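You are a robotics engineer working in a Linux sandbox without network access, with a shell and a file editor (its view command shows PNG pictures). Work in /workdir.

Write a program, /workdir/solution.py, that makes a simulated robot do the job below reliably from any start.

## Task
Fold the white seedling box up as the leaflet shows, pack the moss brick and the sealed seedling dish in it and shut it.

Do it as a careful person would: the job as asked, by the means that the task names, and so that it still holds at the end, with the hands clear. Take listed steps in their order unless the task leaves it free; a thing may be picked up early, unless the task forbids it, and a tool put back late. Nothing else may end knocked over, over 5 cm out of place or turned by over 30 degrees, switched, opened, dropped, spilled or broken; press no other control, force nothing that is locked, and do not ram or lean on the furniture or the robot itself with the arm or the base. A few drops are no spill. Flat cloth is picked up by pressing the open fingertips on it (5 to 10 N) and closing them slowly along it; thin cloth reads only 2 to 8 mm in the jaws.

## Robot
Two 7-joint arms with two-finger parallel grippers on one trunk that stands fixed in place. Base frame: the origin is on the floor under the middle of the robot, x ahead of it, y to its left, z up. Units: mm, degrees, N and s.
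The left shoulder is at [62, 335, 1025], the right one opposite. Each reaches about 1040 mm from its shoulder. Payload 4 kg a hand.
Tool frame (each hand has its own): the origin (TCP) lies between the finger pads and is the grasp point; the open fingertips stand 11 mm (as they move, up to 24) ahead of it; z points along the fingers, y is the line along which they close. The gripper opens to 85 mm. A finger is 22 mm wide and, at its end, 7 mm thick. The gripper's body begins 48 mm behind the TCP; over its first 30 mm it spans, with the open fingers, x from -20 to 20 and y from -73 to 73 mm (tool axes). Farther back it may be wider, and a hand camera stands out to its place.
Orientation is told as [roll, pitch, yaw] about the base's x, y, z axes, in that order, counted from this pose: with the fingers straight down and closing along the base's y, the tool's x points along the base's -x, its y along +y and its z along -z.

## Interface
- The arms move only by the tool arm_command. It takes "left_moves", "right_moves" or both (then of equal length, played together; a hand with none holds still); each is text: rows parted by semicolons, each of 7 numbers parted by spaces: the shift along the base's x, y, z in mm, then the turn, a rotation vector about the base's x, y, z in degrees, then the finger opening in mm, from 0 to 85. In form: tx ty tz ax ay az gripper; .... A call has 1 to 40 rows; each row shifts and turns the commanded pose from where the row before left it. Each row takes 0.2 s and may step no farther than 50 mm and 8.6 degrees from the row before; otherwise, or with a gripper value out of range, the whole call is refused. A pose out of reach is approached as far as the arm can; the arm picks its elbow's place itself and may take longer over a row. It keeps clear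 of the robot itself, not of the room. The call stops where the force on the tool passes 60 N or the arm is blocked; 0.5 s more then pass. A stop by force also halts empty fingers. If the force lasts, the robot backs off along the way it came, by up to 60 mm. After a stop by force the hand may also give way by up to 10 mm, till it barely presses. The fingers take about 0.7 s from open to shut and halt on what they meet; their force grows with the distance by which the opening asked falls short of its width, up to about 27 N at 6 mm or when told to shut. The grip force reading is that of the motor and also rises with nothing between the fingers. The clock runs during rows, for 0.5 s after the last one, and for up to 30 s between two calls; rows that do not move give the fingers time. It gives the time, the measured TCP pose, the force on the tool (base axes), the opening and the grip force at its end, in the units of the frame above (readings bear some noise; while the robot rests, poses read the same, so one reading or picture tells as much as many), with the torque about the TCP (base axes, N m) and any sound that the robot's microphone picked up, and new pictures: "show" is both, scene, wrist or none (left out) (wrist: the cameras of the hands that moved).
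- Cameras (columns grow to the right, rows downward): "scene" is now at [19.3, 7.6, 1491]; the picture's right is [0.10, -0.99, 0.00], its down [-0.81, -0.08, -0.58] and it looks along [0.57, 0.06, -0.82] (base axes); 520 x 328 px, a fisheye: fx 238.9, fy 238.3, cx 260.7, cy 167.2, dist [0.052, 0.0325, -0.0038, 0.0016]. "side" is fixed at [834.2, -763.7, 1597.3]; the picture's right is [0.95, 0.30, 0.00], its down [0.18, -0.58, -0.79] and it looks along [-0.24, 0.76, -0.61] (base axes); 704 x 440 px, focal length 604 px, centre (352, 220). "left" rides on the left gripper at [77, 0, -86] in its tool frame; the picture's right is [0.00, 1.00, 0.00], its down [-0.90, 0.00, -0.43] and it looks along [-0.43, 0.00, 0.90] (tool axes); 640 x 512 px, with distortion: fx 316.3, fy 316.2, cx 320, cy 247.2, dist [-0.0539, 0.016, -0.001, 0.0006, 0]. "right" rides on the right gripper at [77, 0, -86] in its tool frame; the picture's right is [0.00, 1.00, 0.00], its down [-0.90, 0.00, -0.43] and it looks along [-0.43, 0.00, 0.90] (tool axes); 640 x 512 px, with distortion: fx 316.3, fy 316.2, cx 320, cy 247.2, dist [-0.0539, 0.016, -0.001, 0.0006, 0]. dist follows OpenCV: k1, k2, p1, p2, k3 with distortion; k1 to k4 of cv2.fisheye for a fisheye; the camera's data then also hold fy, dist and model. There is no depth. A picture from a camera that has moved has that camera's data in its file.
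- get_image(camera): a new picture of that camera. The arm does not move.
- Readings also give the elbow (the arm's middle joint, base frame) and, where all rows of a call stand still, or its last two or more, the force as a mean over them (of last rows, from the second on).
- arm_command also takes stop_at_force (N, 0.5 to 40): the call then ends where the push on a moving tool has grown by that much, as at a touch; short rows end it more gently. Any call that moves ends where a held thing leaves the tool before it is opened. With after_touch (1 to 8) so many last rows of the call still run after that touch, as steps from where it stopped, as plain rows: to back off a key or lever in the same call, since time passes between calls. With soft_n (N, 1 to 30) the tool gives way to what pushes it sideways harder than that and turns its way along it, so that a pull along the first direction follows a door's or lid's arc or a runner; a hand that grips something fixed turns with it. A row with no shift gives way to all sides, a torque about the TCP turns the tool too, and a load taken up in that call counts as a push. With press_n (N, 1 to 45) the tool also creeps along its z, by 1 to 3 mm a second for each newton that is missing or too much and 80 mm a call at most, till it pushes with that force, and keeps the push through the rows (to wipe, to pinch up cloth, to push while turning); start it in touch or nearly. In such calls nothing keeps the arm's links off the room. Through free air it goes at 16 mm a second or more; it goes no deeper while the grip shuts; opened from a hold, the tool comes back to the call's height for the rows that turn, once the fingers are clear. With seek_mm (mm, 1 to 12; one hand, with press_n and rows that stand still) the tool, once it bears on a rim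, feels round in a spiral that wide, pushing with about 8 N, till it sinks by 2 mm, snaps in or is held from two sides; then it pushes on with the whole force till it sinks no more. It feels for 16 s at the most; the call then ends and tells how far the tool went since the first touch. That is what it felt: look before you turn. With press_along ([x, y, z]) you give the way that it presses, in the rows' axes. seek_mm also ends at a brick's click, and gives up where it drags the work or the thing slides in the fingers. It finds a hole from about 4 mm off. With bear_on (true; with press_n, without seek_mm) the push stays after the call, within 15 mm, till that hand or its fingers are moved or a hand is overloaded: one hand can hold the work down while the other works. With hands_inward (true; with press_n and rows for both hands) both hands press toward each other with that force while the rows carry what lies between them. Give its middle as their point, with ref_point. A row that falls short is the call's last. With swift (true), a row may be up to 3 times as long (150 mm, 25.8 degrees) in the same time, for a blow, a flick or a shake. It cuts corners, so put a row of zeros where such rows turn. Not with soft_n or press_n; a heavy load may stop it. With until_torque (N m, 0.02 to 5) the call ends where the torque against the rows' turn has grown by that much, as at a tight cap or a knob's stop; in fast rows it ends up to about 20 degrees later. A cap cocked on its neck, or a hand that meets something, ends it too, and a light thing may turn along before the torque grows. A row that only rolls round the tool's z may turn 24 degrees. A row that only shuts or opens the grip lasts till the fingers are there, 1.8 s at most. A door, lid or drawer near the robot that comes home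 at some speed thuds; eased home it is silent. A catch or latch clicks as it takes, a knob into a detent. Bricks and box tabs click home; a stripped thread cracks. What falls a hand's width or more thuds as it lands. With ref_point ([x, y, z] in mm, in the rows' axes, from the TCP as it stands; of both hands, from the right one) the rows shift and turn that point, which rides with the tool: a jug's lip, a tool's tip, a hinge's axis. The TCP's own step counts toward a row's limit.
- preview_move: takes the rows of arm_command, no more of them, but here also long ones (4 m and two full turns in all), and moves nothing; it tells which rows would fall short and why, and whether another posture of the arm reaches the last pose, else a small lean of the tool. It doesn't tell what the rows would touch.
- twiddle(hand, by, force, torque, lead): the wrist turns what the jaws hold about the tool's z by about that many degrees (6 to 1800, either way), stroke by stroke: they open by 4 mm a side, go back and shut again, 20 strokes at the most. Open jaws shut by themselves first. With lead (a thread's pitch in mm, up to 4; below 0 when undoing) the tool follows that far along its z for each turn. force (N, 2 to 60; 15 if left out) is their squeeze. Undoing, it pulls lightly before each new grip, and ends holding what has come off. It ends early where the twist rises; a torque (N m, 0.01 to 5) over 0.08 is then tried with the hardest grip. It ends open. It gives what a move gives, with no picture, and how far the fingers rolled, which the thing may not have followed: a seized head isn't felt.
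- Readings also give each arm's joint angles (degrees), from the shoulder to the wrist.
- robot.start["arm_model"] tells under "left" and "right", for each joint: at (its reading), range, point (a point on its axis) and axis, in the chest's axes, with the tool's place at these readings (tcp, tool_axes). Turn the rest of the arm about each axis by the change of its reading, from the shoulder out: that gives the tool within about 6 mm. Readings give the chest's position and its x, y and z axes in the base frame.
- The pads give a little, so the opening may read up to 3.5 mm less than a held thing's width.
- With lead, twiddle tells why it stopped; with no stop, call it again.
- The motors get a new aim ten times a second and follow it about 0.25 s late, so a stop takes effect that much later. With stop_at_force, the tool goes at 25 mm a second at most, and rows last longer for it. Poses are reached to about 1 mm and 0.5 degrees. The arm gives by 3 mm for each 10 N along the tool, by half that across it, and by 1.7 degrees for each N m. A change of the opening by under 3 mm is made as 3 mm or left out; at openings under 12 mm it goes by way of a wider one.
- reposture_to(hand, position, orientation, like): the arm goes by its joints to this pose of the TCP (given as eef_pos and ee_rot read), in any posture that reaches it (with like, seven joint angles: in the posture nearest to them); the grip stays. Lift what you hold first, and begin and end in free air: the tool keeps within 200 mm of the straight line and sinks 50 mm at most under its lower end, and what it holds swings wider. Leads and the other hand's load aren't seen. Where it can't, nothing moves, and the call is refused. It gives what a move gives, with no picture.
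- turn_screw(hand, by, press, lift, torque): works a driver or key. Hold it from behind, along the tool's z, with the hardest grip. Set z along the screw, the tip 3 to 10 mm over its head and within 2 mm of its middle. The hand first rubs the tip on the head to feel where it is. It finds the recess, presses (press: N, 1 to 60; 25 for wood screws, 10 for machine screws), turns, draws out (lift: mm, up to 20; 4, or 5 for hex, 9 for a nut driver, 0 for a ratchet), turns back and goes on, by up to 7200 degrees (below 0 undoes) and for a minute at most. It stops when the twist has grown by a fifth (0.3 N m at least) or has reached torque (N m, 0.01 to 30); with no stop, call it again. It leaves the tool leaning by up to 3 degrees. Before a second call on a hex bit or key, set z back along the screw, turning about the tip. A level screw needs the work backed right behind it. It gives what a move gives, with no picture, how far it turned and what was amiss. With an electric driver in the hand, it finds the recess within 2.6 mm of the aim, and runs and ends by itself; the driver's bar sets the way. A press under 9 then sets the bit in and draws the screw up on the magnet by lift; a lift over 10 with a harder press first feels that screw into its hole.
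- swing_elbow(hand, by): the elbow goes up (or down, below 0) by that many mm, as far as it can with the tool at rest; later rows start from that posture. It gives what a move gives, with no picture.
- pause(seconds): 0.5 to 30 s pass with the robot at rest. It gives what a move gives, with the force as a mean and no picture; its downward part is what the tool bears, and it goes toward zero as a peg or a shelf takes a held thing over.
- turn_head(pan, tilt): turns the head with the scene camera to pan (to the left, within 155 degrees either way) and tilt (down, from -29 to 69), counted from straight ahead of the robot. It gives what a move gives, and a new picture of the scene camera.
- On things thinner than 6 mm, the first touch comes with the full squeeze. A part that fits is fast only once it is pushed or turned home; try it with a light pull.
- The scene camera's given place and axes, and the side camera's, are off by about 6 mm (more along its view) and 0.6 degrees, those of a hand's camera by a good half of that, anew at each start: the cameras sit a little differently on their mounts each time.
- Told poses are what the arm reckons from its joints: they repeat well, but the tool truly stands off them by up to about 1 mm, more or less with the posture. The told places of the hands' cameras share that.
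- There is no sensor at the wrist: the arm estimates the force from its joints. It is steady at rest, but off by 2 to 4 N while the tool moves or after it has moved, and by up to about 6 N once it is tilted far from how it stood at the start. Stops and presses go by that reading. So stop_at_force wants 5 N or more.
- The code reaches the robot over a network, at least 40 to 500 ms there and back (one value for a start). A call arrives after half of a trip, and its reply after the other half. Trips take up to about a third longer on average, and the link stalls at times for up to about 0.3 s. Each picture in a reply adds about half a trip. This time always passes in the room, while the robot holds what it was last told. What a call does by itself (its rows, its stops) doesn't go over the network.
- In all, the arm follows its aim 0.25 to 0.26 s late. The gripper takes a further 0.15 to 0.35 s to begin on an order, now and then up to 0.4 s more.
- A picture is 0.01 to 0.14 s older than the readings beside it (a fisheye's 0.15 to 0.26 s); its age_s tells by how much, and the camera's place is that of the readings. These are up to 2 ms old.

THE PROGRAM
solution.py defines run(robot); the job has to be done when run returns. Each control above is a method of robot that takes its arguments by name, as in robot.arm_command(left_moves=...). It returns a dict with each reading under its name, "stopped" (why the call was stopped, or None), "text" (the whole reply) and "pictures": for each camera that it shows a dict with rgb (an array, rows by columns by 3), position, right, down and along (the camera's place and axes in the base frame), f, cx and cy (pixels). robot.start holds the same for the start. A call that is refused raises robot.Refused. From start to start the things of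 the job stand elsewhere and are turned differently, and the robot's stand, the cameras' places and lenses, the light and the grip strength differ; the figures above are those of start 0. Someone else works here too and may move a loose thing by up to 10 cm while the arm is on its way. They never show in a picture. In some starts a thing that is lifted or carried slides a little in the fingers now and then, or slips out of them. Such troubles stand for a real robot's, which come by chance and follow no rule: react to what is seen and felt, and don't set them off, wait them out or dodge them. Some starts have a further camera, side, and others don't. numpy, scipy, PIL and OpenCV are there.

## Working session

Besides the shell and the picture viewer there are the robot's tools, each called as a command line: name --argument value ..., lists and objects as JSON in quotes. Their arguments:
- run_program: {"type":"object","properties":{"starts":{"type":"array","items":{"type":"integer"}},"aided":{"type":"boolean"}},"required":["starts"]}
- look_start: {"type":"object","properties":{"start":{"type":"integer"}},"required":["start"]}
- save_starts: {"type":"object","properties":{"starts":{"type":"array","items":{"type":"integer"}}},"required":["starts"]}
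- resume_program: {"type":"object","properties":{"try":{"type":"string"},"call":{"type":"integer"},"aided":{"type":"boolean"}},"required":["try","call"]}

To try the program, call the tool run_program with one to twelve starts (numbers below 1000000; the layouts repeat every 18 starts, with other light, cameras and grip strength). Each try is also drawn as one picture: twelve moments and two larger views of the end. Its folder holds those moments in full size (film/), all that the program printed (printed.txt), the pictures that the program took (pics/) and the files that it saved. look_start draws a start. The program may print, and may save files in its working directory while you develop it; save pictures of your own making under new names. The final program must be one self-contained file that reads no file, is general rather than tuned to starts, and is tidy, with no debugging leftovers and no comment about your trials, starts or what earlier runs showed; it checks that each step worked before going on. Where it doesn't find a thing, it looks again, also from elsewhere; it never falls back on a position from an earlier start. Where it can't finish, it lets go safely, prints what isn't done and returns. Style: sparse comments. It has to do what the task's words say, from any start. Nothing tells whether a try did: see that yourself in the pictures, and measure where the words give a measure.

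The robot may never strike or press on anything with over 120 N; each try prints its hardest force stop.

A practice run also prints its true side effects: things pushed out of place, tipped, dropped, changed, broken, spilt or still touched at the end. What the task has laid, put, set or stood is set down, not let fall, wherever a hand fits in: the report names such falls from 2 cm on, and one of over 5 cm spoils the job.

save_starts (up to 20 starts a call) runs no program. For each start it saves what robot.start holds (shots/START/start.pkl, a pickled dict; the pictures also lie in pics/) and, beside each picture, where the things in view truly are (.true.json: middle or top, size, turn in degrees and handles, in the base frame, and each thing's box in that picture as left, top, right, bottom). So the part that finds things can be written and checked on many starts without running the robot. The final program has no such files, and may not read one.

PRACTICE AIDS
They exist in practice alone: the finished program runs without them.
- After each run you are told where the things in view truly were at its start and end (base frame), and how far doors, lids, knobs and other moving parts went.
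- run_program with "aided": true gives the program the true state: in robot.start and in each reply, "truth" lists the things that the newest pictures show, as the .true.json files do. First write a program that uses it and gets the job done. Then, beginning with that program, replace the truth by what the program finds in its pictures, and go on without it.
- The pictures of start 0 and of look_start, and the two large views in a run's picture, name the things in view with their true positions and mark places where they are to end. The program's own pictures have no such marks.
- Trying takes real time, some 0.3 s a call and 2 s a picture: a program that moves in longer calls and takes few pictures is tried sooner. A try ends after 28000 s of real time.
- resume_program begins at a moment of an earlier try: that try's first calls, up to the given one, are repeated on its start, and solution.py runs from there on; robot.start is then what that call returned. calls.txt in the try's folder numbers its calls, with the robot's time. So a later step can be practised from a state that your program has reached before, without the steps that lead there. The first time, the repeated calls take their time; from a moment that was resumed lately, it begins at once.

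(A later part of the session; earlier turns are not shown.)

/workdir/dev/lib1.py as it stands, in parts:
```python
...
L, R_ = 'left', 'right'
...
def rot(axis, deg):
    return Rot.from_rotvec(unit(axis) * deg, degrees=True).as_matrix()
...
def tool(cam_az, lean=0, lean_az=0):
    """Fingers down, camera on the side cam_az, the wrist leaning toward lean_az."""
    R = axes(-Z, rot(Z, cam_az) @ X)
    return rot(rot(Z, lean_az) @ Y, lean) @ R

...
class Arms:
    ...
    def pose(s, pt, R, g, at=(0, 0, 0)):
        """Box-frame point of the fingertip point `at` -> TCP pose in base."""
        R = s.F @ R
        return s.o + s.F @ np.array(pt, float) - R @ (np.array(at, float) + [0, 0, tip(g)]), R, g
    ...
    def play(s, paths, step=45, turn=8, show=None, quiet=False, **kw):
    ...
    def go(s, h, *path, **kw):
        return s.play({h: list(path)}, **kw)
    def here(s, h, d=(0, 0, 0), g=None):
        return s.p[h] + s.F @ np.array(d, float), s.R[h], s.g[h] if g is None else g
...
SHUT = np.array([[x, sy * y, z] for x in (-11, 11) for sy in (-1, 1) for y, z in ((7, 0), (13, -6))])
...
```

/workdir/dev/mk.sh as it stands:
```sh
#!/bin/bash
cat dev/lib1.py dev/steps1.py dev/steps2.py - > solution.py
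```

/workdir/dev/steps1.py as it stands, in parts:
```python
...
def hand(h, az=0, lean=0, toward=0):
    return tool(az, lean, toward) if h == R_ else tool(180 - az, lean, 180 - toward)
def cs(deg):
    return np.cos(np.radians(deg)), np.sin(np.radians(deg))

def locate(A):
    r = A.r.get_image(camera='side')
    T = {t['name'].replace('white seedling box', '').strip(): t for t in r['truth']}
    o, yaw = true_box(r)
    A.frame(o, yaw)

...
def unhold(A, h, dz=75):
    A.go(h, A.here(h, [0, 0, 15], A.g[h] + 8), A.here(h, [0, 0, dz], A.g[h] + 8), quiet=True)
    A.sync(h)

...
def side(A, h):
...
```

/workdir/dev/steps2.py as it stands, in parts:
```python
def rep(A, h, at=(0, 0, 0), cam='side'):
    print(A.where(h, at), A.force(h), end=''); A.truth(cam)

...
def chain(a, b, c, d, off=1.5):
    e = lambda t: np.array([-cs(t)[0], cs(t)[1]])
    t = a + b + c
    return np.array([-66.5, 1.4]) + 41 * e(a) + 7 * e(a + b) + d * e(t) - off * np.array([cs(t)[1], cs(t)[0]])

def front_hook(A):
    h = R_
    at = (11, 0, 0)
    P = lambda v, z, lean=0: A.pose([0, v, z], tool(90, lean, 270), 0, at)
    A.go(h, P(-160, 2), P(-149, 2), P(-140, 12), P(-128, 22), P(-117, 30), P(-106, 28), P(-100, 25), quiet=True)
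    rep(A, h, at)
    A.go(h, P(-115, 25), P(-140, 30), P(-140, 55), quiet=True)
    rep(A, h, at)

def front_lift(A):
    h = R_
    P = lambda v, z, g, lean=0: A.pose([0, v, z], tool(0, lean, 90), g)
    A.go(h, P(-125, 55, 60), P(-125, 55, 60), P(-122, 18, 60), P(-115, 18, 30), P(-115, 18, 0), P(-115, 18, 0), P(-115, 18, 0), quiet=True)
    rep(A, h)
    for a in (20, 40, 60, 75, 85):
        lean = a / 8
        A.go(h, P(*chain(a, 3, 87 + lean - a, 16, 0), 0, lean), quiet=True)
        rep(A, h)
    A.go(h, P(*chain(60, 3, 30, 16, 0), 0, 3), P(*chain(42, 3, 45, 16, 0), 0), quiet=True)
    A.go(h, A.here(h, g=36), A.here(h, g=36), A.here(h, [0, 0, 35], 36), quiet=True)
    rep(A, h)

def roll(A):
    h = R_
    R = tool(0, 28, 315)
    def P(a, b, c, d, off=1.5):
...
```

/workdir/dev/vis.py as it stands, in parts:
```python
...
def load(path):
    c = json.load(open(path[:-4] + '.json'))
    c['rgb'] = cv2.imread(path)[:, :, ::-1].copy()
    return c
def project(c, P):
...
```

View /workdir/tmp/a.png

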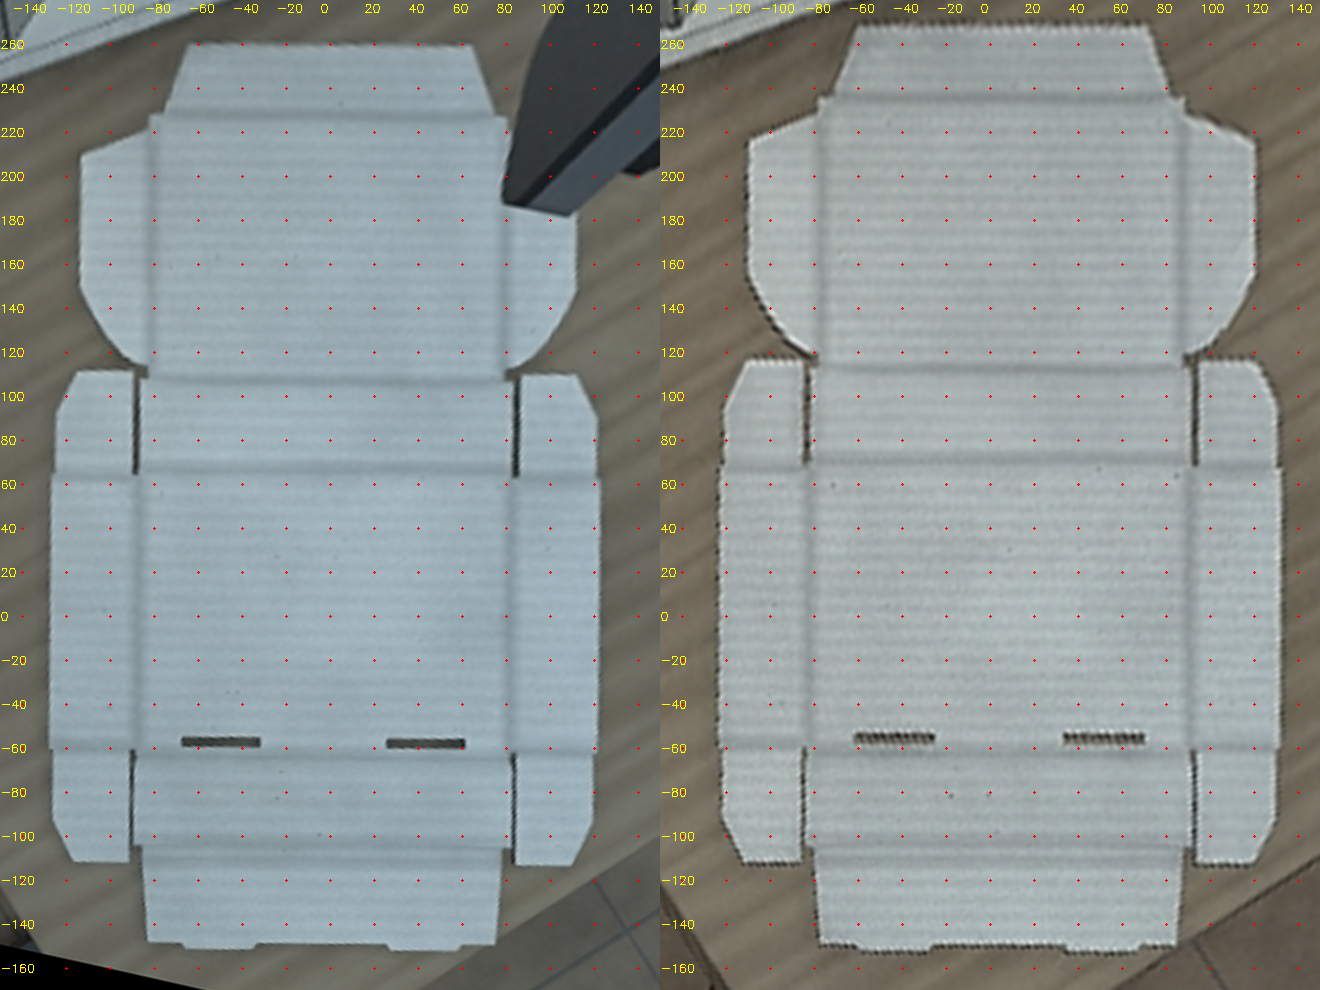

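```bash
cd /workdir; cat >> dev/steps2.py <<'E'

def hold_ears(A, lean=12):
    R = tool(90, lean, 90)
    def PL(s, dz=0):
        c, n = cs(s)
        return A.pose([46 - (86.5 + 33 * c - 41 * n), 72, 1.4 + 33 * n + 41 * c + dz], R, 85)
    PR = lambda u, z: A.pose([u, -20, z], hand(R_, 0, 15), 0, (-11, 0, 0))
    A.play({L: [PL(63, 40), PL(63, 10), PL(63, 0)], R_: [PR(120, 80), PR(120, 25), PR(103, 25)]}, quiet=True)
    rep(A, L)
    A.play({L: [PL(s, -1) for s in (70, 77, 84, 90)], R_: [PR(u, 25) for u in (96, 91, 87, 85)]}, quiet=True)
    rep(A, L)
    A.go(L, A.here(L), A.here(L), A.here(L), press_n=15, press_along=[0, 0, -1], bear_on=True)
    A.go(R_, PR(110, 30), PR(120, 90), quiet=True)
    rep(A, L)

def roll2(A):
    h = R_
    def P(a, b, c, d, off=1.5, back=0):
        R = rot(X, -back) @ tool(0, 15, 0)
        t = a + b + c
        n = np.array([0, -cs(t)[1], -cs(t)[0]])
        k = SHUT @ R.T @ n
        return A.pose(np.array([20, *chain(a, b, c, d, off)]) - n * k.min(), R, 0)
    R = tool(0, 15, 0)
    A.go(h, A.pose([60, -135, 100], R, 0), A.pose([20, -135, 60], R, 0), P(38, 5, 45, 23, 8), quiet=True)
    for q in [(55, 7, 56, 24), (70, 8, 64, 24), (82, 10, 74, 22), (88, 15, 85, 22), (90, 25, 95, 22), (90, 40, 100, 24), (90, 55, 100, 26, 1.5, 8), (90, 70, 100, 28, 1.5, 15), (90, 85, 97, 28, 1.5, 15)]:
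        A.go(h, P(*q), quiet=True)
        print(A.last.get('sound') or '', end=''); rep(A, h)
E
dev/mk.sh <<'E'
def run(robot):
    A = Arms(robot)
    A.g = {L: 44, R_: 36}
    locate(A)
    A.go(R_, A.here(R_, [0, 0, 40]), A.pose([130, -20, 110], hand(R_, 0, 15), 0), quiet=True)
    unhold(A, L, 80)
    hold_ears(A)
    roll2(A)
    robot.get_image(camera='left'); robot.get_image(camera='right')
    A.go(R_, A.here(R_, [0, 10, 10]), A.here(R_, [0, 15, 80]), quiet=True)
    rep(A, R_)
E
```

```text
(no output)
```

resume_program --try "runs/028_start13" --call 88 --aided true

```text
start 13: the program ran to its end; ended at 143 s after 33 calls; force stops 0; side effects: seedling box right back ear is still touched; seedling box left back ear is still touched; picture: runs/032_start13/film.png
truly, at the start (base frame, mm): white seedling box middle [478.0, 129.0, 741.0], turned -78.0 degrees; moss brick middle [712.0, -54.0, 748.0], turned 27.0 degrees; white seedling box inside top [479.0, 129.0, 743.0], turned -78.0 degrees; sealed seedling dish middle [546.0, -74.0, 748.0], turned 115.0 degrees; white seedling box right side middle [500.0, 24.0, 741.0], turned to 0.0 degrees (shut 90.0, open 0.0); red vent plug middle [728.0, -170.0, 750.0], turned 135.0 degrees; white seedling box right front ear middle [413.0, 6.0, 741.0], turned to -0.0 degrees (shut 90.0, open 0.0); white seedling box left side middle [456.0, 234.0, 741.0], turned to 0.0 degrees (shut 90.0, open 0.0); white seedling box right back ear middle [584.0, 42.0, 741.0], turned to 0.0 degrees (shut 90.0, open 0.0); white seedling box left back ear middle [541.0, 251.0, 741.0], turned to 0.0 degrees (shut 90.0, open 0.0); white seedling box left front ear middle [369.0, 216.0, 741.0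], turned to -0.0 degrees (shut 90.0, open 0.0); white seedling box back wall middle [563.0, 147.0, 741.0], turned to -0.0 degrees (shut 90.0, open 0.0); red vent plug middle [774.0, -216.0, 750.0], turned 135.0 degrees; white seedling box left lid wing middle [626.0, 259.0, 741.0], turned to 0.0 degrees (shut 90.0, open 0.0); white seedling box front wall middle [392.0, 111.0, 741.0], turned to -0.0 degrees (shut 90.0, open 0.0); white seedling box right lid wing middle [666.0, 69.0, 741.0], turned to 0.0 degrees (shut 90.0, open 0.0)
truly, at the end (base frame, mm): white seedling box middle [483.0, 137.0, 743.0], turned -82.0 degrees; moss brick middle [712.0, -54.0, 748.0], turned 27.0 degrees; white seedling box inside top [485.0, 137.0, 744.0], turned -82.0 degrees; sealed seedling dish middle [546.0, -74.0, 748.0], turned 115.0 degrees; white seedling box back wall middle [569.0, 149.0, 741.0], turned to 1.2 degrees (shut 90.0, open 0.0); white seedling box right back ear middle [562.0, 84.0, 761.0], turned to 71.5 degrees (shut 90.0, open 0.0); white seedling box left back ear middle [543.0, 209.0, 761.0], turned to 75.1 degrees (shut 90.0, open 0.0); white seedling box inner wall middle [399.0, 125.0, 797.0], turned to 71.7 degrees (shut 90.0, open 0.0); white seedling box lid middle [650.0, 161.0, 742.0], turned to -0.1 degrees (shut 90.0, open 0.0); white seedling box right front ear middle [429.0, 69.0, 763.0], turned to 89.7 degrees (shut 90.0, open 0.0); white seedling box right side middle [495.0, 52.0, 763.0], turned to 92.2 degrees (shut 90.0, open 0.0); white seedling box wall top middle [389.0, 124.0, 778.0], turned to 3.6 degrees (shut 90.0, open 0.0); white seedling box front wall middle [404.0, 126.0, 760.0], turned to 49.4 degrees (shut 90.0, open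 0.0); white seedling box left side middle [471.0, 222.0, 763.0], turned to 92.2 degrees (shut 90.0, open 0.0); white seedling box right lid wing middle [666.0, 65.0, 741.0], turned to 0.0 degrees (shut 90.0, open 0.0); white seedling box left lid wing middle [639.0, 257.0, 742.0], turned to 0.0 degrees (shut 90.0, open 0.0)
truly, parts that move: white seedling box right side turns from 90 (shut) to 0 (open) degrees: 0 at the start, 0 to 92.3 on the way, 92.2 at the end; white seedling box right front ear turns from 90 (shut) to 0 (open) degrees: -0 at the start, -0 to 89.7 on the way, 89.7 at the end; white seedling box left side turns from 90 (shut) to 0 (open) degrees: 0 at the start, 0 to 92.2 on the way, 92.2 at the end; white seedling box right back ear turns from 90 (shut) to 0 (open) degrees: 0 at the start, 0 to 78.7 on the way, 71.5 at the end; white seedling box left back ear turns from 90 (shut) to 0 (open) degrees: 0 at the start, 0 to 78.2 on the way, 75.1 at the end; white seedling box left front ear turns from 90 (shut) to 0 (open) degrees: -0 at the start, -0 to 89.7 on the way, 89.7 at the end; white seedling box back wall turns from 90 (shut) to 0 (open) degrees: -0 at the start, -0 to 2.1 on the way, 1.2 at the end; white seedling box left lid wing turns from 90 (shut) to 0 (open) degrees: 0 at the start, 0 to 0 on the way, 0 at the end
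[-19.3  71.4  48.9] [-1.3 -0.3  0.7]   T ([486.0, 130.0, 741.0], -78.0, 0) FRONT 35 INNER 44 Lbe 78 Lfe 78 Ls 64 Rbe 79 Rfe 78 Rs 63 TOP 3
[ 0.4 72.4 35.8] [-1.6  0.   3.6]   T ([483.0, 138.0, 741.0], -82.0, 0) FRONT 34 INNER 44 Lbe 78 Ls 85 Rbe 75 Rfe 78 Rs 74 TOP 3
left t 129.5 tip [-0.4 74.2 29.3] err [-0.9  2.2 -4.1] F [-2.   0.5  7.9] g 86.0  
[-1.  74.8 25.1] [-3.2  0.7 11.1]   T ([483.0, 138.0, 743.0], -82.0, 1) FRONT 32 Lbe 76 Lfe 88 Ls 92 Rbe 74 Rfe 81 Rs 88
[ 19.9 -93.5  67.9] [ 2.6 -3.5  0.9]   T ([483.0, 137.0, 744.0], -82.0, 2) BACK 2 FRONT 54 INNER 59 Lbe 76 Lfe 88 Ls 92 Rbe 73 Rfe 88 Rs 92 TOP 6
[ 20.3 -70.1  68.2] [ 2.5 -4.6  0.1]   T ([483.0, 137.0, 743.0], -82.0, 2) BACK 2 FRONT 71 INNER 66 Lbe 76 Lfe 89 Ls 92 Rbe 73 Rfe 89 Rs 92 TOP 7
[ 20.4 -52.8  61.1] [ 2.1 -2.6  2.1]   T ([483.0, 137.0, 742.0], -82.0, 1) FRONT 84 INNER 72 Lbe 76 Lfe 89 Ls 92 Rbe 73 Rfe 89 Rs 92 TOP 8
[ 19.8 -45.7  52.5] [ 1.6 -3.   3.4]   T ([483.0, 137.0, 741.0], -82.0, 0) FRONT 90 INNER 81 Lbe 76 Lfe 90 Ls 92 Rbe 72 Rfe 90 Rs 92 TOP 10
[ 19.4 -41.4  46.4] [ 1.  -2.2  4.1]   T ([483.0, 137.0, 741.0], -82.0, 0) FRONT 90 INNER 92 Lbe 76 Lfe 90 Ls 92 Rbe 72 Rfe 90 Rs 92 TOP 12
[ 19.1 -39.   38.4] [ 0.3 -1.5  6. ]   T ([483.0, 137.0, 741.0], -82.0, 0) FRONT 90 INNER 105 Lbe 76 Lfe 90 Ls 92 Rbe 72 Rfe 90 Rs 92 TOP 14
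[ 20.1 -39.5  30.4] [1.5 0.1 4.6]   T ([483.0, 137.0, 741.0], -82.0, 0) FRONT 84 INNER 120 Lbe 76 Lfe 90 Ls 92 Rbe 72 Rfe 90 Rs 92 TOP 13
[ 19.6 -41.2  22.3] [0.1 2.5 5.8]   T ([483.0, 137.0, 741.0], -82.0, 0) FRONT 87 INNER 129 Lbe 76 Lfe 90 Ls 92 Rbe 72 Rfe 90 Rs 92 TOP 13
[ 19.5 -44.5  17.1] [1.7 3.1 5.3]   T ([483.0, 137.0, 741.0], -82.0, 0) FRONT 90 INNER 138 Lbe 76 Lfe 90 Ls 92 Rbe 72 Rfe 90 Rs 92 TOP 13
[ 20.1 -33.3  94.6] [ 1.5 -0.7 -1. ]   T ([483.0, 137.0, 743.0], -82.0, 1) FRONT 49 INNER 72 Lbe 75 Ls 92 Rbe 72 Rfe 90 Rs 92 TOP 4
```

```bash
cd /workdir; tail -8 runs/032_start13/calls.txt; ls runs/032_start13/pics | grep png | tail -5; python3 -c "
import cv2,numpy as np,glob,sys
sys.path.insert(0,'dev'); import vis
fs=sorted(glob.glob('runs/032_start13/pics/*side.png'))
c=vis.load(fs[0]); p=vis.project(c,[486,129,760]); x,y=int(p[0]),int(p[1])
ims=[cv2.resize(cv2.imread(fs[i])[max(0,y-90):y+80,x-110:x+103],(640,512),interpolation=cv2.INTER_CUBIC) for i in (-2,-1)]
l=cv2.imread(sorted(glob.glob('runs/032_start13/pics/*left.png'))[-1]); r=cv2.imread(sorted(glob.glob('runs/032_start13/pics/*right.png'))[-1])
cv2.imwrite('tmp/a.png',np.vstack([np.hstack(ims),np.hstack([l,r])]))
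"
```

```text
114 140.1 s arm_command
115 140.2 s get_image
116 141.1 s arm_command
117 141.2 s get_image
118 141.3 s get_image
119 141.4 s get_image
120 142.7 s arm_command
121 142.8 s get_image
140_side.png
142_side.png
143_left.png
144_right.png
147_side.png
```

View /workdir/tmp/a.png

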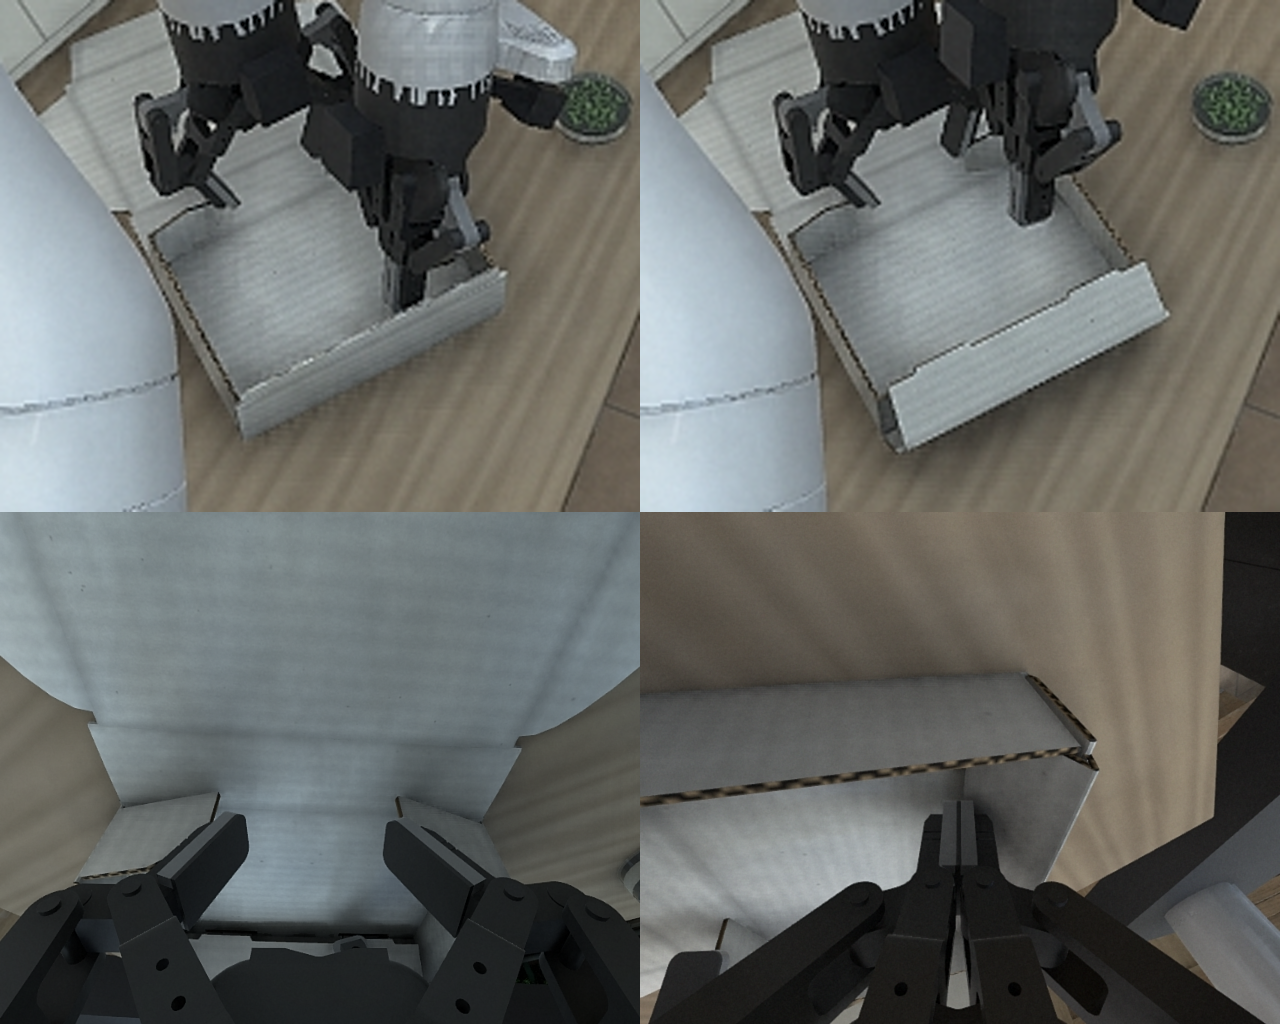

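```bash
cd /workdir; python3 - <<'E'
s=open('dev/steps2.py').read()
i=s.index('def front_hook'); j=s.index('def hold_ears')
s=s[:i]+'''def front_lift(A):
    h, lean = R_, 20
    def P(a, b, c, back=0):
        if a + b + c < 90 - lean:
            q = chain(a, b, c, 38, 0) - 14 * np.array([-cs(lean)[1], cs(lean)[0]])
        else:
            q = chain(a, b, c, 24)
        return A.pose([0, q[0] - back, q[1]], tool(90, lean, 270), 0, (11, 0, 0))
    A.go(h, P(0, 2, 29, 12), P(0, 2, 29), quiet=True)
    for q in [(2, 4, 40), (12, 6, 42), (25, 7, 43), (40, 8, 44), (55, 8, 45), (68, 8, 46), (76, 8, 46)]:
        A.go(h, P(*q), quiet=True)
        rep(A, h)
    A.go(h, P(55, 6, 40), P(30, 3, 29, 10), A.pose([40, -150, 110], tool(70, lean, 270), 0), quiet=True)
    rep(A, h)

'''+s[j:]
s=s.replace("PR = lambda u, z: A.pose([u, -20, z]","PR = lambda u, z: A.pose([u, 10, z]")
s=s.replace("PL(63, 10), PL(63, 0)], R_: [PR(120, 80), PR(120, 25), PR(103, 25)]","PL(63, 10), PL(63, -3)], R_: [PR(120, 80), PR(120, 25), PR(106, 25)]").replace("PL(s, -1) for","PL(s, -3) for").replace("(96, 91, 87, 85)","(98, 93, 88, 85)")
i=s.index("    A.go(h, A.pose([60, -135, 100]")
s=s[:i]+'''    A.go(h, A.pose([60, -150, 110], R, 0), A.pose([20, -145, 70], R, 0), P(36, 3, 29, 22, 14), quiet=True)
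    for q in [(55, 7, 42, 22), (72, 9, 48, 22), (85, 12, 54, 22), (90, 25, 56, 22), (90, 45, 56, 22), (90, 65, 57, 22), (90, 85, 60, 24, 1.5, 8), (90, 92, 72, 26, 1.5, 15), (90, 92, 85, 26, 1.5, 15), (90, 92, 92, 26, -2, 15)]:
        A.go(h, P(*q), quiet=True)
        print(A.last.get('sound') or '', end=''); rep(A, h)
'''
open('dev/steps2.py','w').write(s)
E
dev/mk.sh <<'E'
def run(robot):
    A = Arms(robot)
    A.g = {L: 44, R_: 0}
    locate(A)
    front_lift(A)
    A.go(R_, A.pose([130, -20, 110], hand(R_, 0, 15), 0), quiet=True)
    unhold(A, L, 80)
    locate(A)
    hold_ears(A)
    locate(A)
    roll2(A)
    robot.get_image(camera='left'); robot.get_image(camera='right')
    A.go(R_, A.here(R_, [0, 10, 10]), A.here(R_, [0, 15, 80]), quiet=True)
    rep(A, R_)
E
```

```text
(no output)
```

resume_program --try "runs/025_start13" --call 64 --aided true

```text
start 13: the program ran to its end; ended at 133 s after 54 calls; force stops 0; side effects: seedling box right back ear is still touched; seedling box left back ear is still touched; picture: runs/033_start13/film.png
truly, at the start (base frame, mm): white seedling box middle [478.0, 129.0, 741.0], turned -78.0 degrees; moss brick middle [712.0, -54.0, 748.0], turned 27.0 degrees; white seedling box inside top [479.0, 129.0, 743.0], turned -78.0 degrees; sealed seedling dish middle [546.0, -74.0, 748.0], turned 115.0 degrees; white seedling box right side middle [500.0, 24.0, 741.0], turned to 0.0 degrees (shut 90.0, open 0.0); red vent plug middle [728.0, -170.0, 750.0], turned 135.0 degrees; white seedling box right front ear middle [413.0, 6.0, 741.0], turned to -0.0 degrees (shut 90.0, open 0.0); white seedling box left side middle [456.0, 234.0, 741.0], turned to 0.0 degrees (shut 90.0, open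 0.0); white seedling box right back ear middle [584.0, 42.0, 741.0], turned to 0.0 degrees (shut 90.0, open 0.0); white seedling box left back ear middle [541.0, 251.0, 741.0], turned to 0.0 degrees (shut 90.0, open 0.0); white seedling box left front ear middle [369.0, 216.0, 741.0], turned to -0.0 degrees (shut 90.0, open 0.0); white seedling box back wall middle [563.0, 147.0, 741.0], turned to -0.0 degrees (shut 90.0, open 0.0); red vent plug middle [774.0, -216.0, 750.0], turned 135.0 degrees; white seedling box left lid wing middle [626.0, 259.0, 741.0], turned to 0.0 degrees (shut 90.0, open 0.0); white seedling box front wall middle [392.0, 111.0, 741.0], turned to -0.0 degrees (shut 90.0, open 0.0); white seedling box right lid wing middle [666.0, 69.0, 741.0], turned to 0.0 degrees (shut 90.0, open 0.0)
truly, at the end (base frame, mm): white seedling box middle [479.0, 133.0, 743.0], turned -82.0 degrees; moss brick middle [712.0, -54.0, 748.0], turned 27.0 degrees; white seedling box inside top [481.0, 133.0, 744.0], turned -82.0 degrees; sealed seedling dish middle [546.0, -74.0, 748.0], turned 115.0 degrees; white seedling box back wall middle [565.0, 145.0, 741.0], turned to 1.2 degrees (shut 90.0, open 0.0); white seedling box right back ear middle [560.0, 79.0, 761.0], turned to 65.3 degrees (shut 90.0, open 0.0); white seedling box left back ear middle [539.0, 205.0, 761.0], turned to 75.4 degrees (shut 90.0, open 0.0); white seedling box inner wall middle [396.0, 121.0, 797.0], turned to 73.7 degrees (shut 90.0, open 0.0); white seedling box lid middle [647.0, 156.0, 741.0], turned to -0.1 degrees (shut 90.0, open 0.0); white seedling box right front ear middle [425.0, 65.0, 763.0], turned to 89.8 degrees (shut 90.0, open 0.0); white seedling box wall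 top middle [385.0, 120.0, 779.0], turned to 4.8 degrees (shut 90.0, open 0.0); white seedling box front wall middle [400.0, 122.0, 760.0], turned to 50.0 degrees (shut 90.0, open 0.0); white seedling box right side middle [491.0, 48.0, 763.0], turned to 92.2 degrees (shut 90.0, open 0.0); white seedling box left side middle [468.0, 218.0, 763.0], turned to 92.2 degrees (shut 90.0, open 0.0); white seedling box right lid wing middle [662.0, 60.0, 742.0], turned to 0.0 degrees (shut 90.0, open 0.0); white seedling box left front ear middle [408.0, 184.0, 763.0], turned to 89.8 degrees (shut 90.0, open 0.0)
truly, parts that move: white seedling box right side turns from 90 (shut) to 0 (open) degrees: 0 at the start, 0 to 92.2 on the way, 92.2 at the end; white seedling box right front ear turns from 90 (shut) to 0 (open) degrees: -0 at the start, -0 to 89.8 on the way, 89.8 at the end; white seedling box left side turns from 90 (shut) to 0 (open) degrees: 0 at the start, 0 to 92.3 on the way, 92.2 at the end; white seedling box right back ear turns from 90 (shut) to 0 (open) degrees: 0 at the start, 0 to 78.7 on the way, 65.3 at the end; white seedling box left back ear turns from 90 (shut) to 0 (open) degrees: 0 at the start, 0 to 80.1 on the way, 75.4 at the end; white seedling box left front ear turns from 90 (shut) to 0 (open) degrees: -0 at the start, -0 to 89.8 on the way, 89.8 at the end; white seedling box back wall turns from 90 (shut) to 0 (open) degrees: -0 at the start, -0 to 1.9 on the way, 1.2 at the end; white seedling box left lid wing turns from 90 (shut) to 0 (open) degrees: 0 at the start, 0 to 0 on the way, 0 at the end
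8.0, 0) FRONT 51 INNER 48 Lbe 78 Lfe 78 Ls 64 Rbe 79 Rfe 78 Rs 63 TOP 11
[  0.1 -83.2  64.4] [ 3.5 -4.1  1.2]   T ([486.0, 130.0, 741.0], -78.0, 0) FRONT 64 INNER 48 Lbe 78 Lfe 78 Ls 64 Rbe 79 Rfe 78 Rs 63 TOP 11
[ -0.3 -74.3  64.5] [ 1.2 -4.3  1.6]   T ([486.0, 130.0, 741.0], -78.0, 0) FRONT 72 INNER 48 Lbe 78 Lfe 80 Ls 64 Rbe 79 Rfe 80 Rs 63 TOP 11
[  39.3 -149.2  110. ] [ 2.4 -2.2 -0.5]   T ([486.0, 130.0, 741.0], -78.0, 0) FRONT 33 INNER 30 Lbe 78 Lfe 78 Ls 64 Rbe 79 Rfe 78 Rs 63 TOP 4
[-19.   72.3  47.2] [ 1.1 -0.3  1.6]   T ([485.0, 130.0, 741.0], -78.0, 0) FRONT 33 Lbe 78 Lfe 78 Ls 66 Rbe 79 Rfe 78 Rs 63 TOP 4
[-2.3 74.6 33. ] [-4.1  1.9  3.3]   T ([484.0, 139.0, 741.0], -81.0, 0) FRONT 32 Lbe 80 Lfe 85 Ls 90 Rbe 76 Rfe 78 Rs 74 TOP 4
left t 117.0 tip [-2.2 76.2 28.9] err [-2.6  4.2 -2.5] F [-5.6  2.3 10.6] g 85.6  
[-1.6 75.4 23.1] [-4.3  2.3 11.5]   T ([483.0, 134.0, 743.0], -82.0, 2) BACK 2 FRONT 28 Lbe 79 Lfe 88 Ls 92 Rbe 72 Rfe 78 Rs 87
[  18.3 -102.3   68.1] [ 1.1 -3.6  2.3]   T ([483.0, 134.0, 741.0], -82.0, 0) FRONT 41 INNER 50 Lbe 80 Lfe 88 Ls 92 Rbe 71 Rfe 88 Rs 91 TOP 10
[ 17.9 -74.8  72.5] [ 0.6 -4.5  2.7]   T ([483.0, 134.0, 741.0], -82.0, 0) FRONT 62 INNER 53 Lbe 80 Lfe 89 Ls 92 Rbe 71 Rfe 89 Rs 92 TOP 12
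[ 18.6 -53.4  68.3] [ 1.2 -3.1  4.5]   T ([483.0, 134.0, 741.0], -82.0, 0) FRONT 78 INNER 56 Lbe 80 Lfe 89 Ls 92 Rbe 71 Rfe 89 Rs 92 TOP 13
[ 19.1 -41.5  61.6] [-1.1 -2.   5.8]   T ([483.0, 134.0, 741.0], -82.0, 0) FRONT 88 INNER 60 Lbe 80 Lfe 90 Ls 92 Rbe 71 Rfe 90 Rs 92 TOP 14
[ 18.9 -37.8  52.8] [ 2.2 -1.4  6.3]   T ([483.0, 134.0, 741.0], -82.0, 0) FRONT 90 INNER 73 Lbe 80 Lfe 90 Ls 92 Rbe 71 Rfe 90 Rs 92 TOP 16
[ 18.8 -37.1  44.8] [ 2.  -2.2  5.8]   T ([483.0, 134.0, 741.0], -82.0, 0) FRONT 90 INNER 90 Lbe 80 Lfe 90 Ls 92 Rbe 71 Rfe 90 Rs 92 TOP 18
[ 19.7 -36.3  32.1] [ 1.3 -1.9  5.1]   T ([483.0, 134.0, 741.0], -82.0, 0) FRONT 87 INNER 114 Lbe 80 Lfe 90 Ls 92 Rbe 71 Rfe 90 Rs 92 TOP 16
[ 20.2 -38.6  24.2] [0.4 1.6 6.6]   T ([483.0, 134.0, 741.0], -82.0, 0) FRONT 87 INNER 127 Lbe 80 Lfe 90 Ls 92 Rbe 71 Rfe 90 Rs 92 TOP 15
[ 20.2 -40.9  19.8] [0.7 3.9 4.8]   T ([483.0, 134.0, 741.0], -82.0, 0) FRONT 90 INNER 134 Lbe 80 Lfe 90 Ls 92 Rbe 71 Rfe 90 Rs 92 TOP 15
[ 20.6 -45.7  18.7] [1.9 6.8 4.3]   T ([479.0, 133.0, 741.0], -82.0, 0) FRONT 90 INNER 138 Lbe 76 Lfe 90 Ls 92 Rbe 66 Rfe 90 Rs 92 TOP 14
[ 19.5 -36.2  96.1] [ 2.  -0.7  0.2]   T ([479.0, 133.0, 743.0], -82.0, 1) FRONT 50 INNER 74 Lbe 75 Lfe 90 Ls 92 Rbe 65 Rfe 90 Rs 92 TOP 5
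```

```bash
cd /workdir; tail -22 runs/033_start13/calls.txt | head -12; cat >> dev/steps2.py <<'E'

def squeeze(A):
    h = R_
    def P(v, z, g, back=0, out=8):
        return A.pose([20, v, z], rot(X, -back) @ tool(0, out, 0), g)
    for q in [(-45, 51, 14, 6), (-51, 52, 26, 6), (-58, 53, 38, 6)]:
        A.go(h, P(*q), P(*q), quiet=True)
        rep(A, h)
    for q in [(-59, 40, 38, 3), (-60, 26, 38), (-60, 14, 38), (-62, 14, 24), (-63, 14, 14), (-63, 14, 0), (-63, 9, 0), (-63, 4, 0), (-63, 0, 0)]:
        A.go(h, P(*q), P(*q), quiet=True)
        print(A.last['right_grip_width'], A.last.get('sound') or '', end=''); rep(A, h)
    A.go(h, P(-63, 8, 30), P(-63, 8, 30), P(-63, 8, 30), P(-63, 70, 30), quiet=True)
    rep(A, h)
E
dev/mk.sh <<'E'
def run(robot):
    A = Arms(robot)
    A.g = {L: 85, R_: 0}
    locate(A)
    squeeze(A)
    print(A.last['text'][-400:])
E
```

```text
97 122.8 s arm_command
98 122.9 s get_image
99 123.7 s arm_command
100 123.8 s get_image
101 124.7 s arm_command
102 124.8 s get_image
103 125.6 s arm_command
104 125.7 s get_image
105 126.5 s arm_command
106 126.7 s get_image
107 127.6 s arm_command
108 127.7 s get_image
```

resume_program --try "runs/033_start13" --call 104 --aided true

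```text
start 13: the program ran to its end; ended at 144 s after 27 calls; force stops 0; side effects: seedling box front is still touched; seedling box inner is still touched; seedling box lid is still touched; seedling box right back ear is still touched; seedling box left back ear is still touched; picture: runs/034_start13/film.png
truly, at the start (base frame, mm): white seedling box middle [478.0, 129.0, 741.0], turned -78.0 degrees; moss brick middle [712.0, -54.0, 748.0], turned 27.0 degrees; white seedling box inside top [479.0, 129.0, 743.0], turned -78.0 degrees; sealed seedling dish middle [546.0, -74.0, 748.0], turned 115.0 degrees; white seedling box right side middle [500.0, 24.0, 741.0], turned to 0.0 degrees (shut 90.0, open 0.0); red vent plug middle [728.0, -170.0, 750.0], turned 135.0 degrees; white seedling box right front ear middle [413.0, 6.0, 741.0], turned to -0.0 degrees (shut 90.0, open 0.0); white seedling box left side middle [456.0, 234.0, 741.0], turned to 0.0 degrees (shut 90.0, open 0.0); white seedling box right back ear middle [584.0, 42.0, 741.0], turned to 0.0 degrees (shut 90.0, open 0.0); white seedling box left back ear middle [541.0, 251.0, 741.0], turned to 0.0 degrees (shut 90.0, open 0.0); white seedling box left front ear middle [369.0, 216.0, 741.0], turned to -0.0 degrees (shut 90.0, open 0.0); white seedling box back wall middle [563.0, 147.0, 741.0], turned to -0.0 degrees (shut 90.0, open 0.0); red vent plug middle [774.0, -216.0, 750.0], turned 135.0 degrees; white seedling box left lid wing middle [626.0, 259.0, 741.0], turned to 0.0 degrees (shut 90.0, open 0.0); white seedling box front wall middle [392.0, 111.0, 741.0], turned to -0.0 degrees (shut 90.0, open 0.0); white seedling box right lid wing middle [666.0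, 69.0, 741.0], turned to 0.0 degrees (shut 90.0, open 0.0)
truly, at the end (base frame, mm): white seedling box middle [462.0, 128.0, 780.0], turned -80.0 degrees; moss brick middle [712.0, -54.0, 748.0], turned 27.0 degrees; white seedling box inside top [464.0, 129.0, 781.0], turned -80.0 degrees; sealed seedling dish middle [546.0, -74.0, 748.0], turned 115.0 degrees; white seedling box back wall middle [543.0, 142.0, 753.0], turned to 6.7 degrees (shut 90.0, open 0.0); white seedling box inner wall middle [422.0, 122.0, 835.0], turned to 118.7 degrees (shut 90.0, open 0.0); white seedling box front wall middle [403.0, 119.0, 823.0], turned to 79.5 degrees (shut 90.0, open 0.0); white seedling box wall top middle [407.0, 120.0, 846.0], turned to 7.5 degrees (shut 90.0, open 0.0); white seedling box right front ear middle [419.0, 59.0, 822.0], turned to 88.6 degrees (shut 90.0, open 0.0); white seedling box lid middle [624.0, 155.0, 746.0], turned to 10.2 degrees (shut 90.0, open 0.0); white seedling box right back ear middle [551.0, 74.0, 775.0], turned to 55.5 degrees (shut 90.0, open 0.0); white seedling box left back ear middle [526.0, 206.0, 774.0], turned to 62.7 degrees (shut 90.0, open 0.0); white seedling box left front ear middle [399.0, 180.0, 820.0], turned to 88.6 degrees (shut 90.0, open 0.0); white seedling box right side middle [483.0, 44.0, 800.0], turned to 88.6 degrees (shut 90.0, open 0.0); white seedling box right lid wing middle [642.0, 60.0, 747.0], turned to 0.1 degrees (shut 90.0, open 0.0); white seedling box left lid wing middle [610.0, 251.0, 745.0], turned to 0.1 degrees (shut 90.0, open 0.0)
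truly, parts that move: white seedling box right side turns from 90 (shut) to 0 (open) degrees: 0 at the start, 0 to 92.2 on the way, 88.6 at the end; white seedling box right front ear turns from 90 (shut) to 0 (open) degrees: -0 at the start, -0 to 90 on the way, 88.6 at the end; white seedling box left side turns from 90 (shut) to 0 (open) degrees: 0 at the start, 0 to 92.3 on the way, 88.7 at the end; white seedling box right back ear turns from 90 (shut) to 0 (open) degrees: 0 at the start, 0 to 78.7 on the way, 55.5 at the end; white seedling box left back ear turns from 90 (shut) to 0 (open) degrees: 0 at the start, 0 to 80.1 on the way, 62.7 at the end; white seedling box left front ear turns from 90 (shut) to 0 (open) degrees: -0 at the start, -0 to 90 on the way, 88.6 at the end; white seedling box back wall turns from 90 (shut) to 0 (open) degrees: -0 at the start, -0 to 6.7 on the way, 6.7 at the end; white seedling box left lid wing turns from 90 (shut) to 0 (open) degrees: 0 at the start, 0 to 0.1 on the way, 0.1 at the end
[ 20.  -45.5  50.5] [ 0.2 -0.1  4.5]   T ([483.0, 134.0, 741.0], -82.0, 0) FRONT 90 INNER 78 Lbe 80 Lfe 90 Ls 92 Rbe 71 Rfe 90 Rs 92 TOP 16
[ 20.2 -51.2  50.6] [0.7 0.4 5. ]   T ([483.0, 134.0, 741.0], -82.0, 0) FRONT 90 INNER 80 Lbe 80 Lfe 90 Ls 92 Rbe 71 Rfe 90 Rs 92 TOP 14
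[ 20.2 -58.1  51.7] [-0.3  1.6  4.7]   T ([483.0, 134.0, 741.0], -82.0, 0) FRONT 90 INNER 82 Lbe 80 Lfe 90 Ls 92 Rbe 71 Rfe 90 Rs 92 TOP 14
38.0 [ 20.4 -58.5  39.2] [ 0.9 -1.   6.5]   T ([483.0, 134.0, 741.0], -82.0, 0) FRONT 90 INNER 101 Lbe 80 Lfe 90 Ls 92 Rbe 71 Rfe 90 Rs 92 TOP 16
38.0 [ 21.  -59.8  25. ] [1.6 0.3 4.4]   T ([483.0, 134.0, 741.0], -82.0, 0) FRONT 85 INNER 124 Lbe 80 Lfe 90 Ls 92 Rbe 71 Rfe 90 Rs 92 TOP 13
38.4 [ 19.2 -58.8  12.6] [0.2 1.5 3.9]   T ([483.0, 133.0, 741.0], -82.0, 0) FRONT 86 INNER 127 Lbe 80 Lfe 90 Ls 92 Rbe 71 Rfe 90 Rs 92 TOP 11
31.6 [ 20.4 -60.9  11.9] [-0.3  2.6  0.2]   T ([477.0, 131.0, 742.0], -81.0, 0) FRONT 86 INNER 132 Lbe 73 Lfe 90 Ls 92 Rbe 65 Rfe 90 Rs 92 TOP 4
30.8 [ 20.1 -61.4  11.7] [-0.7  3.3 -1. ]   T ([477.0, 131.0, 742.0], -81.0, 1) FRONT 86 INNER 132 Lbe 72 Lfe 90 Ls 92 Rbe 64 Rfe 90 Rs 92 TOP 4
30.4 [ 20.1 -61.7  11.8] [-0.7  3.  -1. ]   T ([476.0, 131.0, 742.0], -81.0, 1) FRONT 87 INNER 133 Lbe 72 Lfe 90 Ls 92 Rbe 64 Rfe 90 Rs 92 TOP 4
23.6 [ 19.7 -64.5   4.4] [0.3 3.5 1.1]   T ([475.0, 131.0, 741.0], -82.0, 0) FRONT 90 INNER 141 Lbe 71 Lfe 90 Ls 92 Rbe 62 Rfe 90 Rs 92 TOP 9
22.8 [ 19.7 -64.9   4. ] [1.9 1.3 6.5]   T ([475.0, 131.0, 741.0], -82.0, 0) FRONT 91 INNER 140 Lbe 71 Lfe 90 Ls 92 Rbe 62 Rfe 90 Rs 92 TOP 11
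22.8 [ 19.7 -65.    3.9] [ 4.  -2.1 14. ]   T ([475.0, 131.0, 741.0], -82.0, 0) FRONT 91 INNER 140 Lbe 71 Lfe 90 Ls 92 Rbe 62 Rfe 90 Rs 92 TOP 12
[ 19.8 -66.4  65.6] [ 1.4 -3.  -3.8]   T ([462.0, 128.0, 780.0], -80.0, 20) BACK 7 FRONT 80 INNER 119 Lbe 63 Lfe 89 Ls 89 LID 10 Rbe 56 Rfe 89 Rs 89 TOP 8
orce: [-2.8, -1.8, -3.8]
right_moment: [0.22, 0.28, 0.15]
right_grip_width: 37.2
right_gripper_force: 14.2
right_joint angles: [58.5, 44.6, 21.0, 85.0, -27.6, 51.6, -108.1]
right_elbow: [220.0, -80.0, 1322.8]
right joints allow a turn about the tool's z of: [90.0, -350.0]
chest position: [0.1, -0.1, 1024.9]
chest axes: [[1.0, 0.0, 0.0], [0.0, 1.0, 0.0], [0.0, 0.0, 1.0]]
head pan, tilt: [2.4, 55.2]
```

```bash
cd /workdir; python3 - <<'E'
s=open('dev/steps2.py').read()
i=s.index('def squeeze')
s=s[:i]+'''def squeeze(A):
    h = R_
    def P(v, z, g, back=0, out=8):
        return A.pose([20, v, z], rot(X, -back) @ tool(0, out, 0), g)
    for q in [(-45, 51, 14, 6), (-51, 52, 26, 6), (-57, 53, 36, 6)]:
        A.go(h, P(*q), P(*q), quiet=True)
    for q in [(-57, 40, 32, 3), (-58, 32, 26), (-60, 28, 16), (-62, 24, 0), (-63, 20, 0), (-63, 15, 0), (-63, 10, 0), (-63, 5, 0)]:
        A.go(h, P(*q), P(*q), quiet=True)
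        print(A.last['right_grip_width'], A.last['right_gripper_force'], A.last.get('sound') or '', end=''); rep(A, h)
    A.go(h, P(-60, 10, 20), P(-60, 10, 20), P(-60, 10, 20), quiet=True)
    rep(A, h)
    A.go(h, P(-55, 10, 55), P(-55, 10, 55), P(-55, 10, 55), P(-55, 70, 55), quiet=True)
    rep(A, h)
'''
open('dev/steps2.py','w').write(s)
E
dev/mk.sh <<'E'
def run(robot):
    A = Arms(robot)
    A.g = {L: 85, R_: 0}
    locate(A)
    squeeze(A)
E
```

```text
(no output)
```

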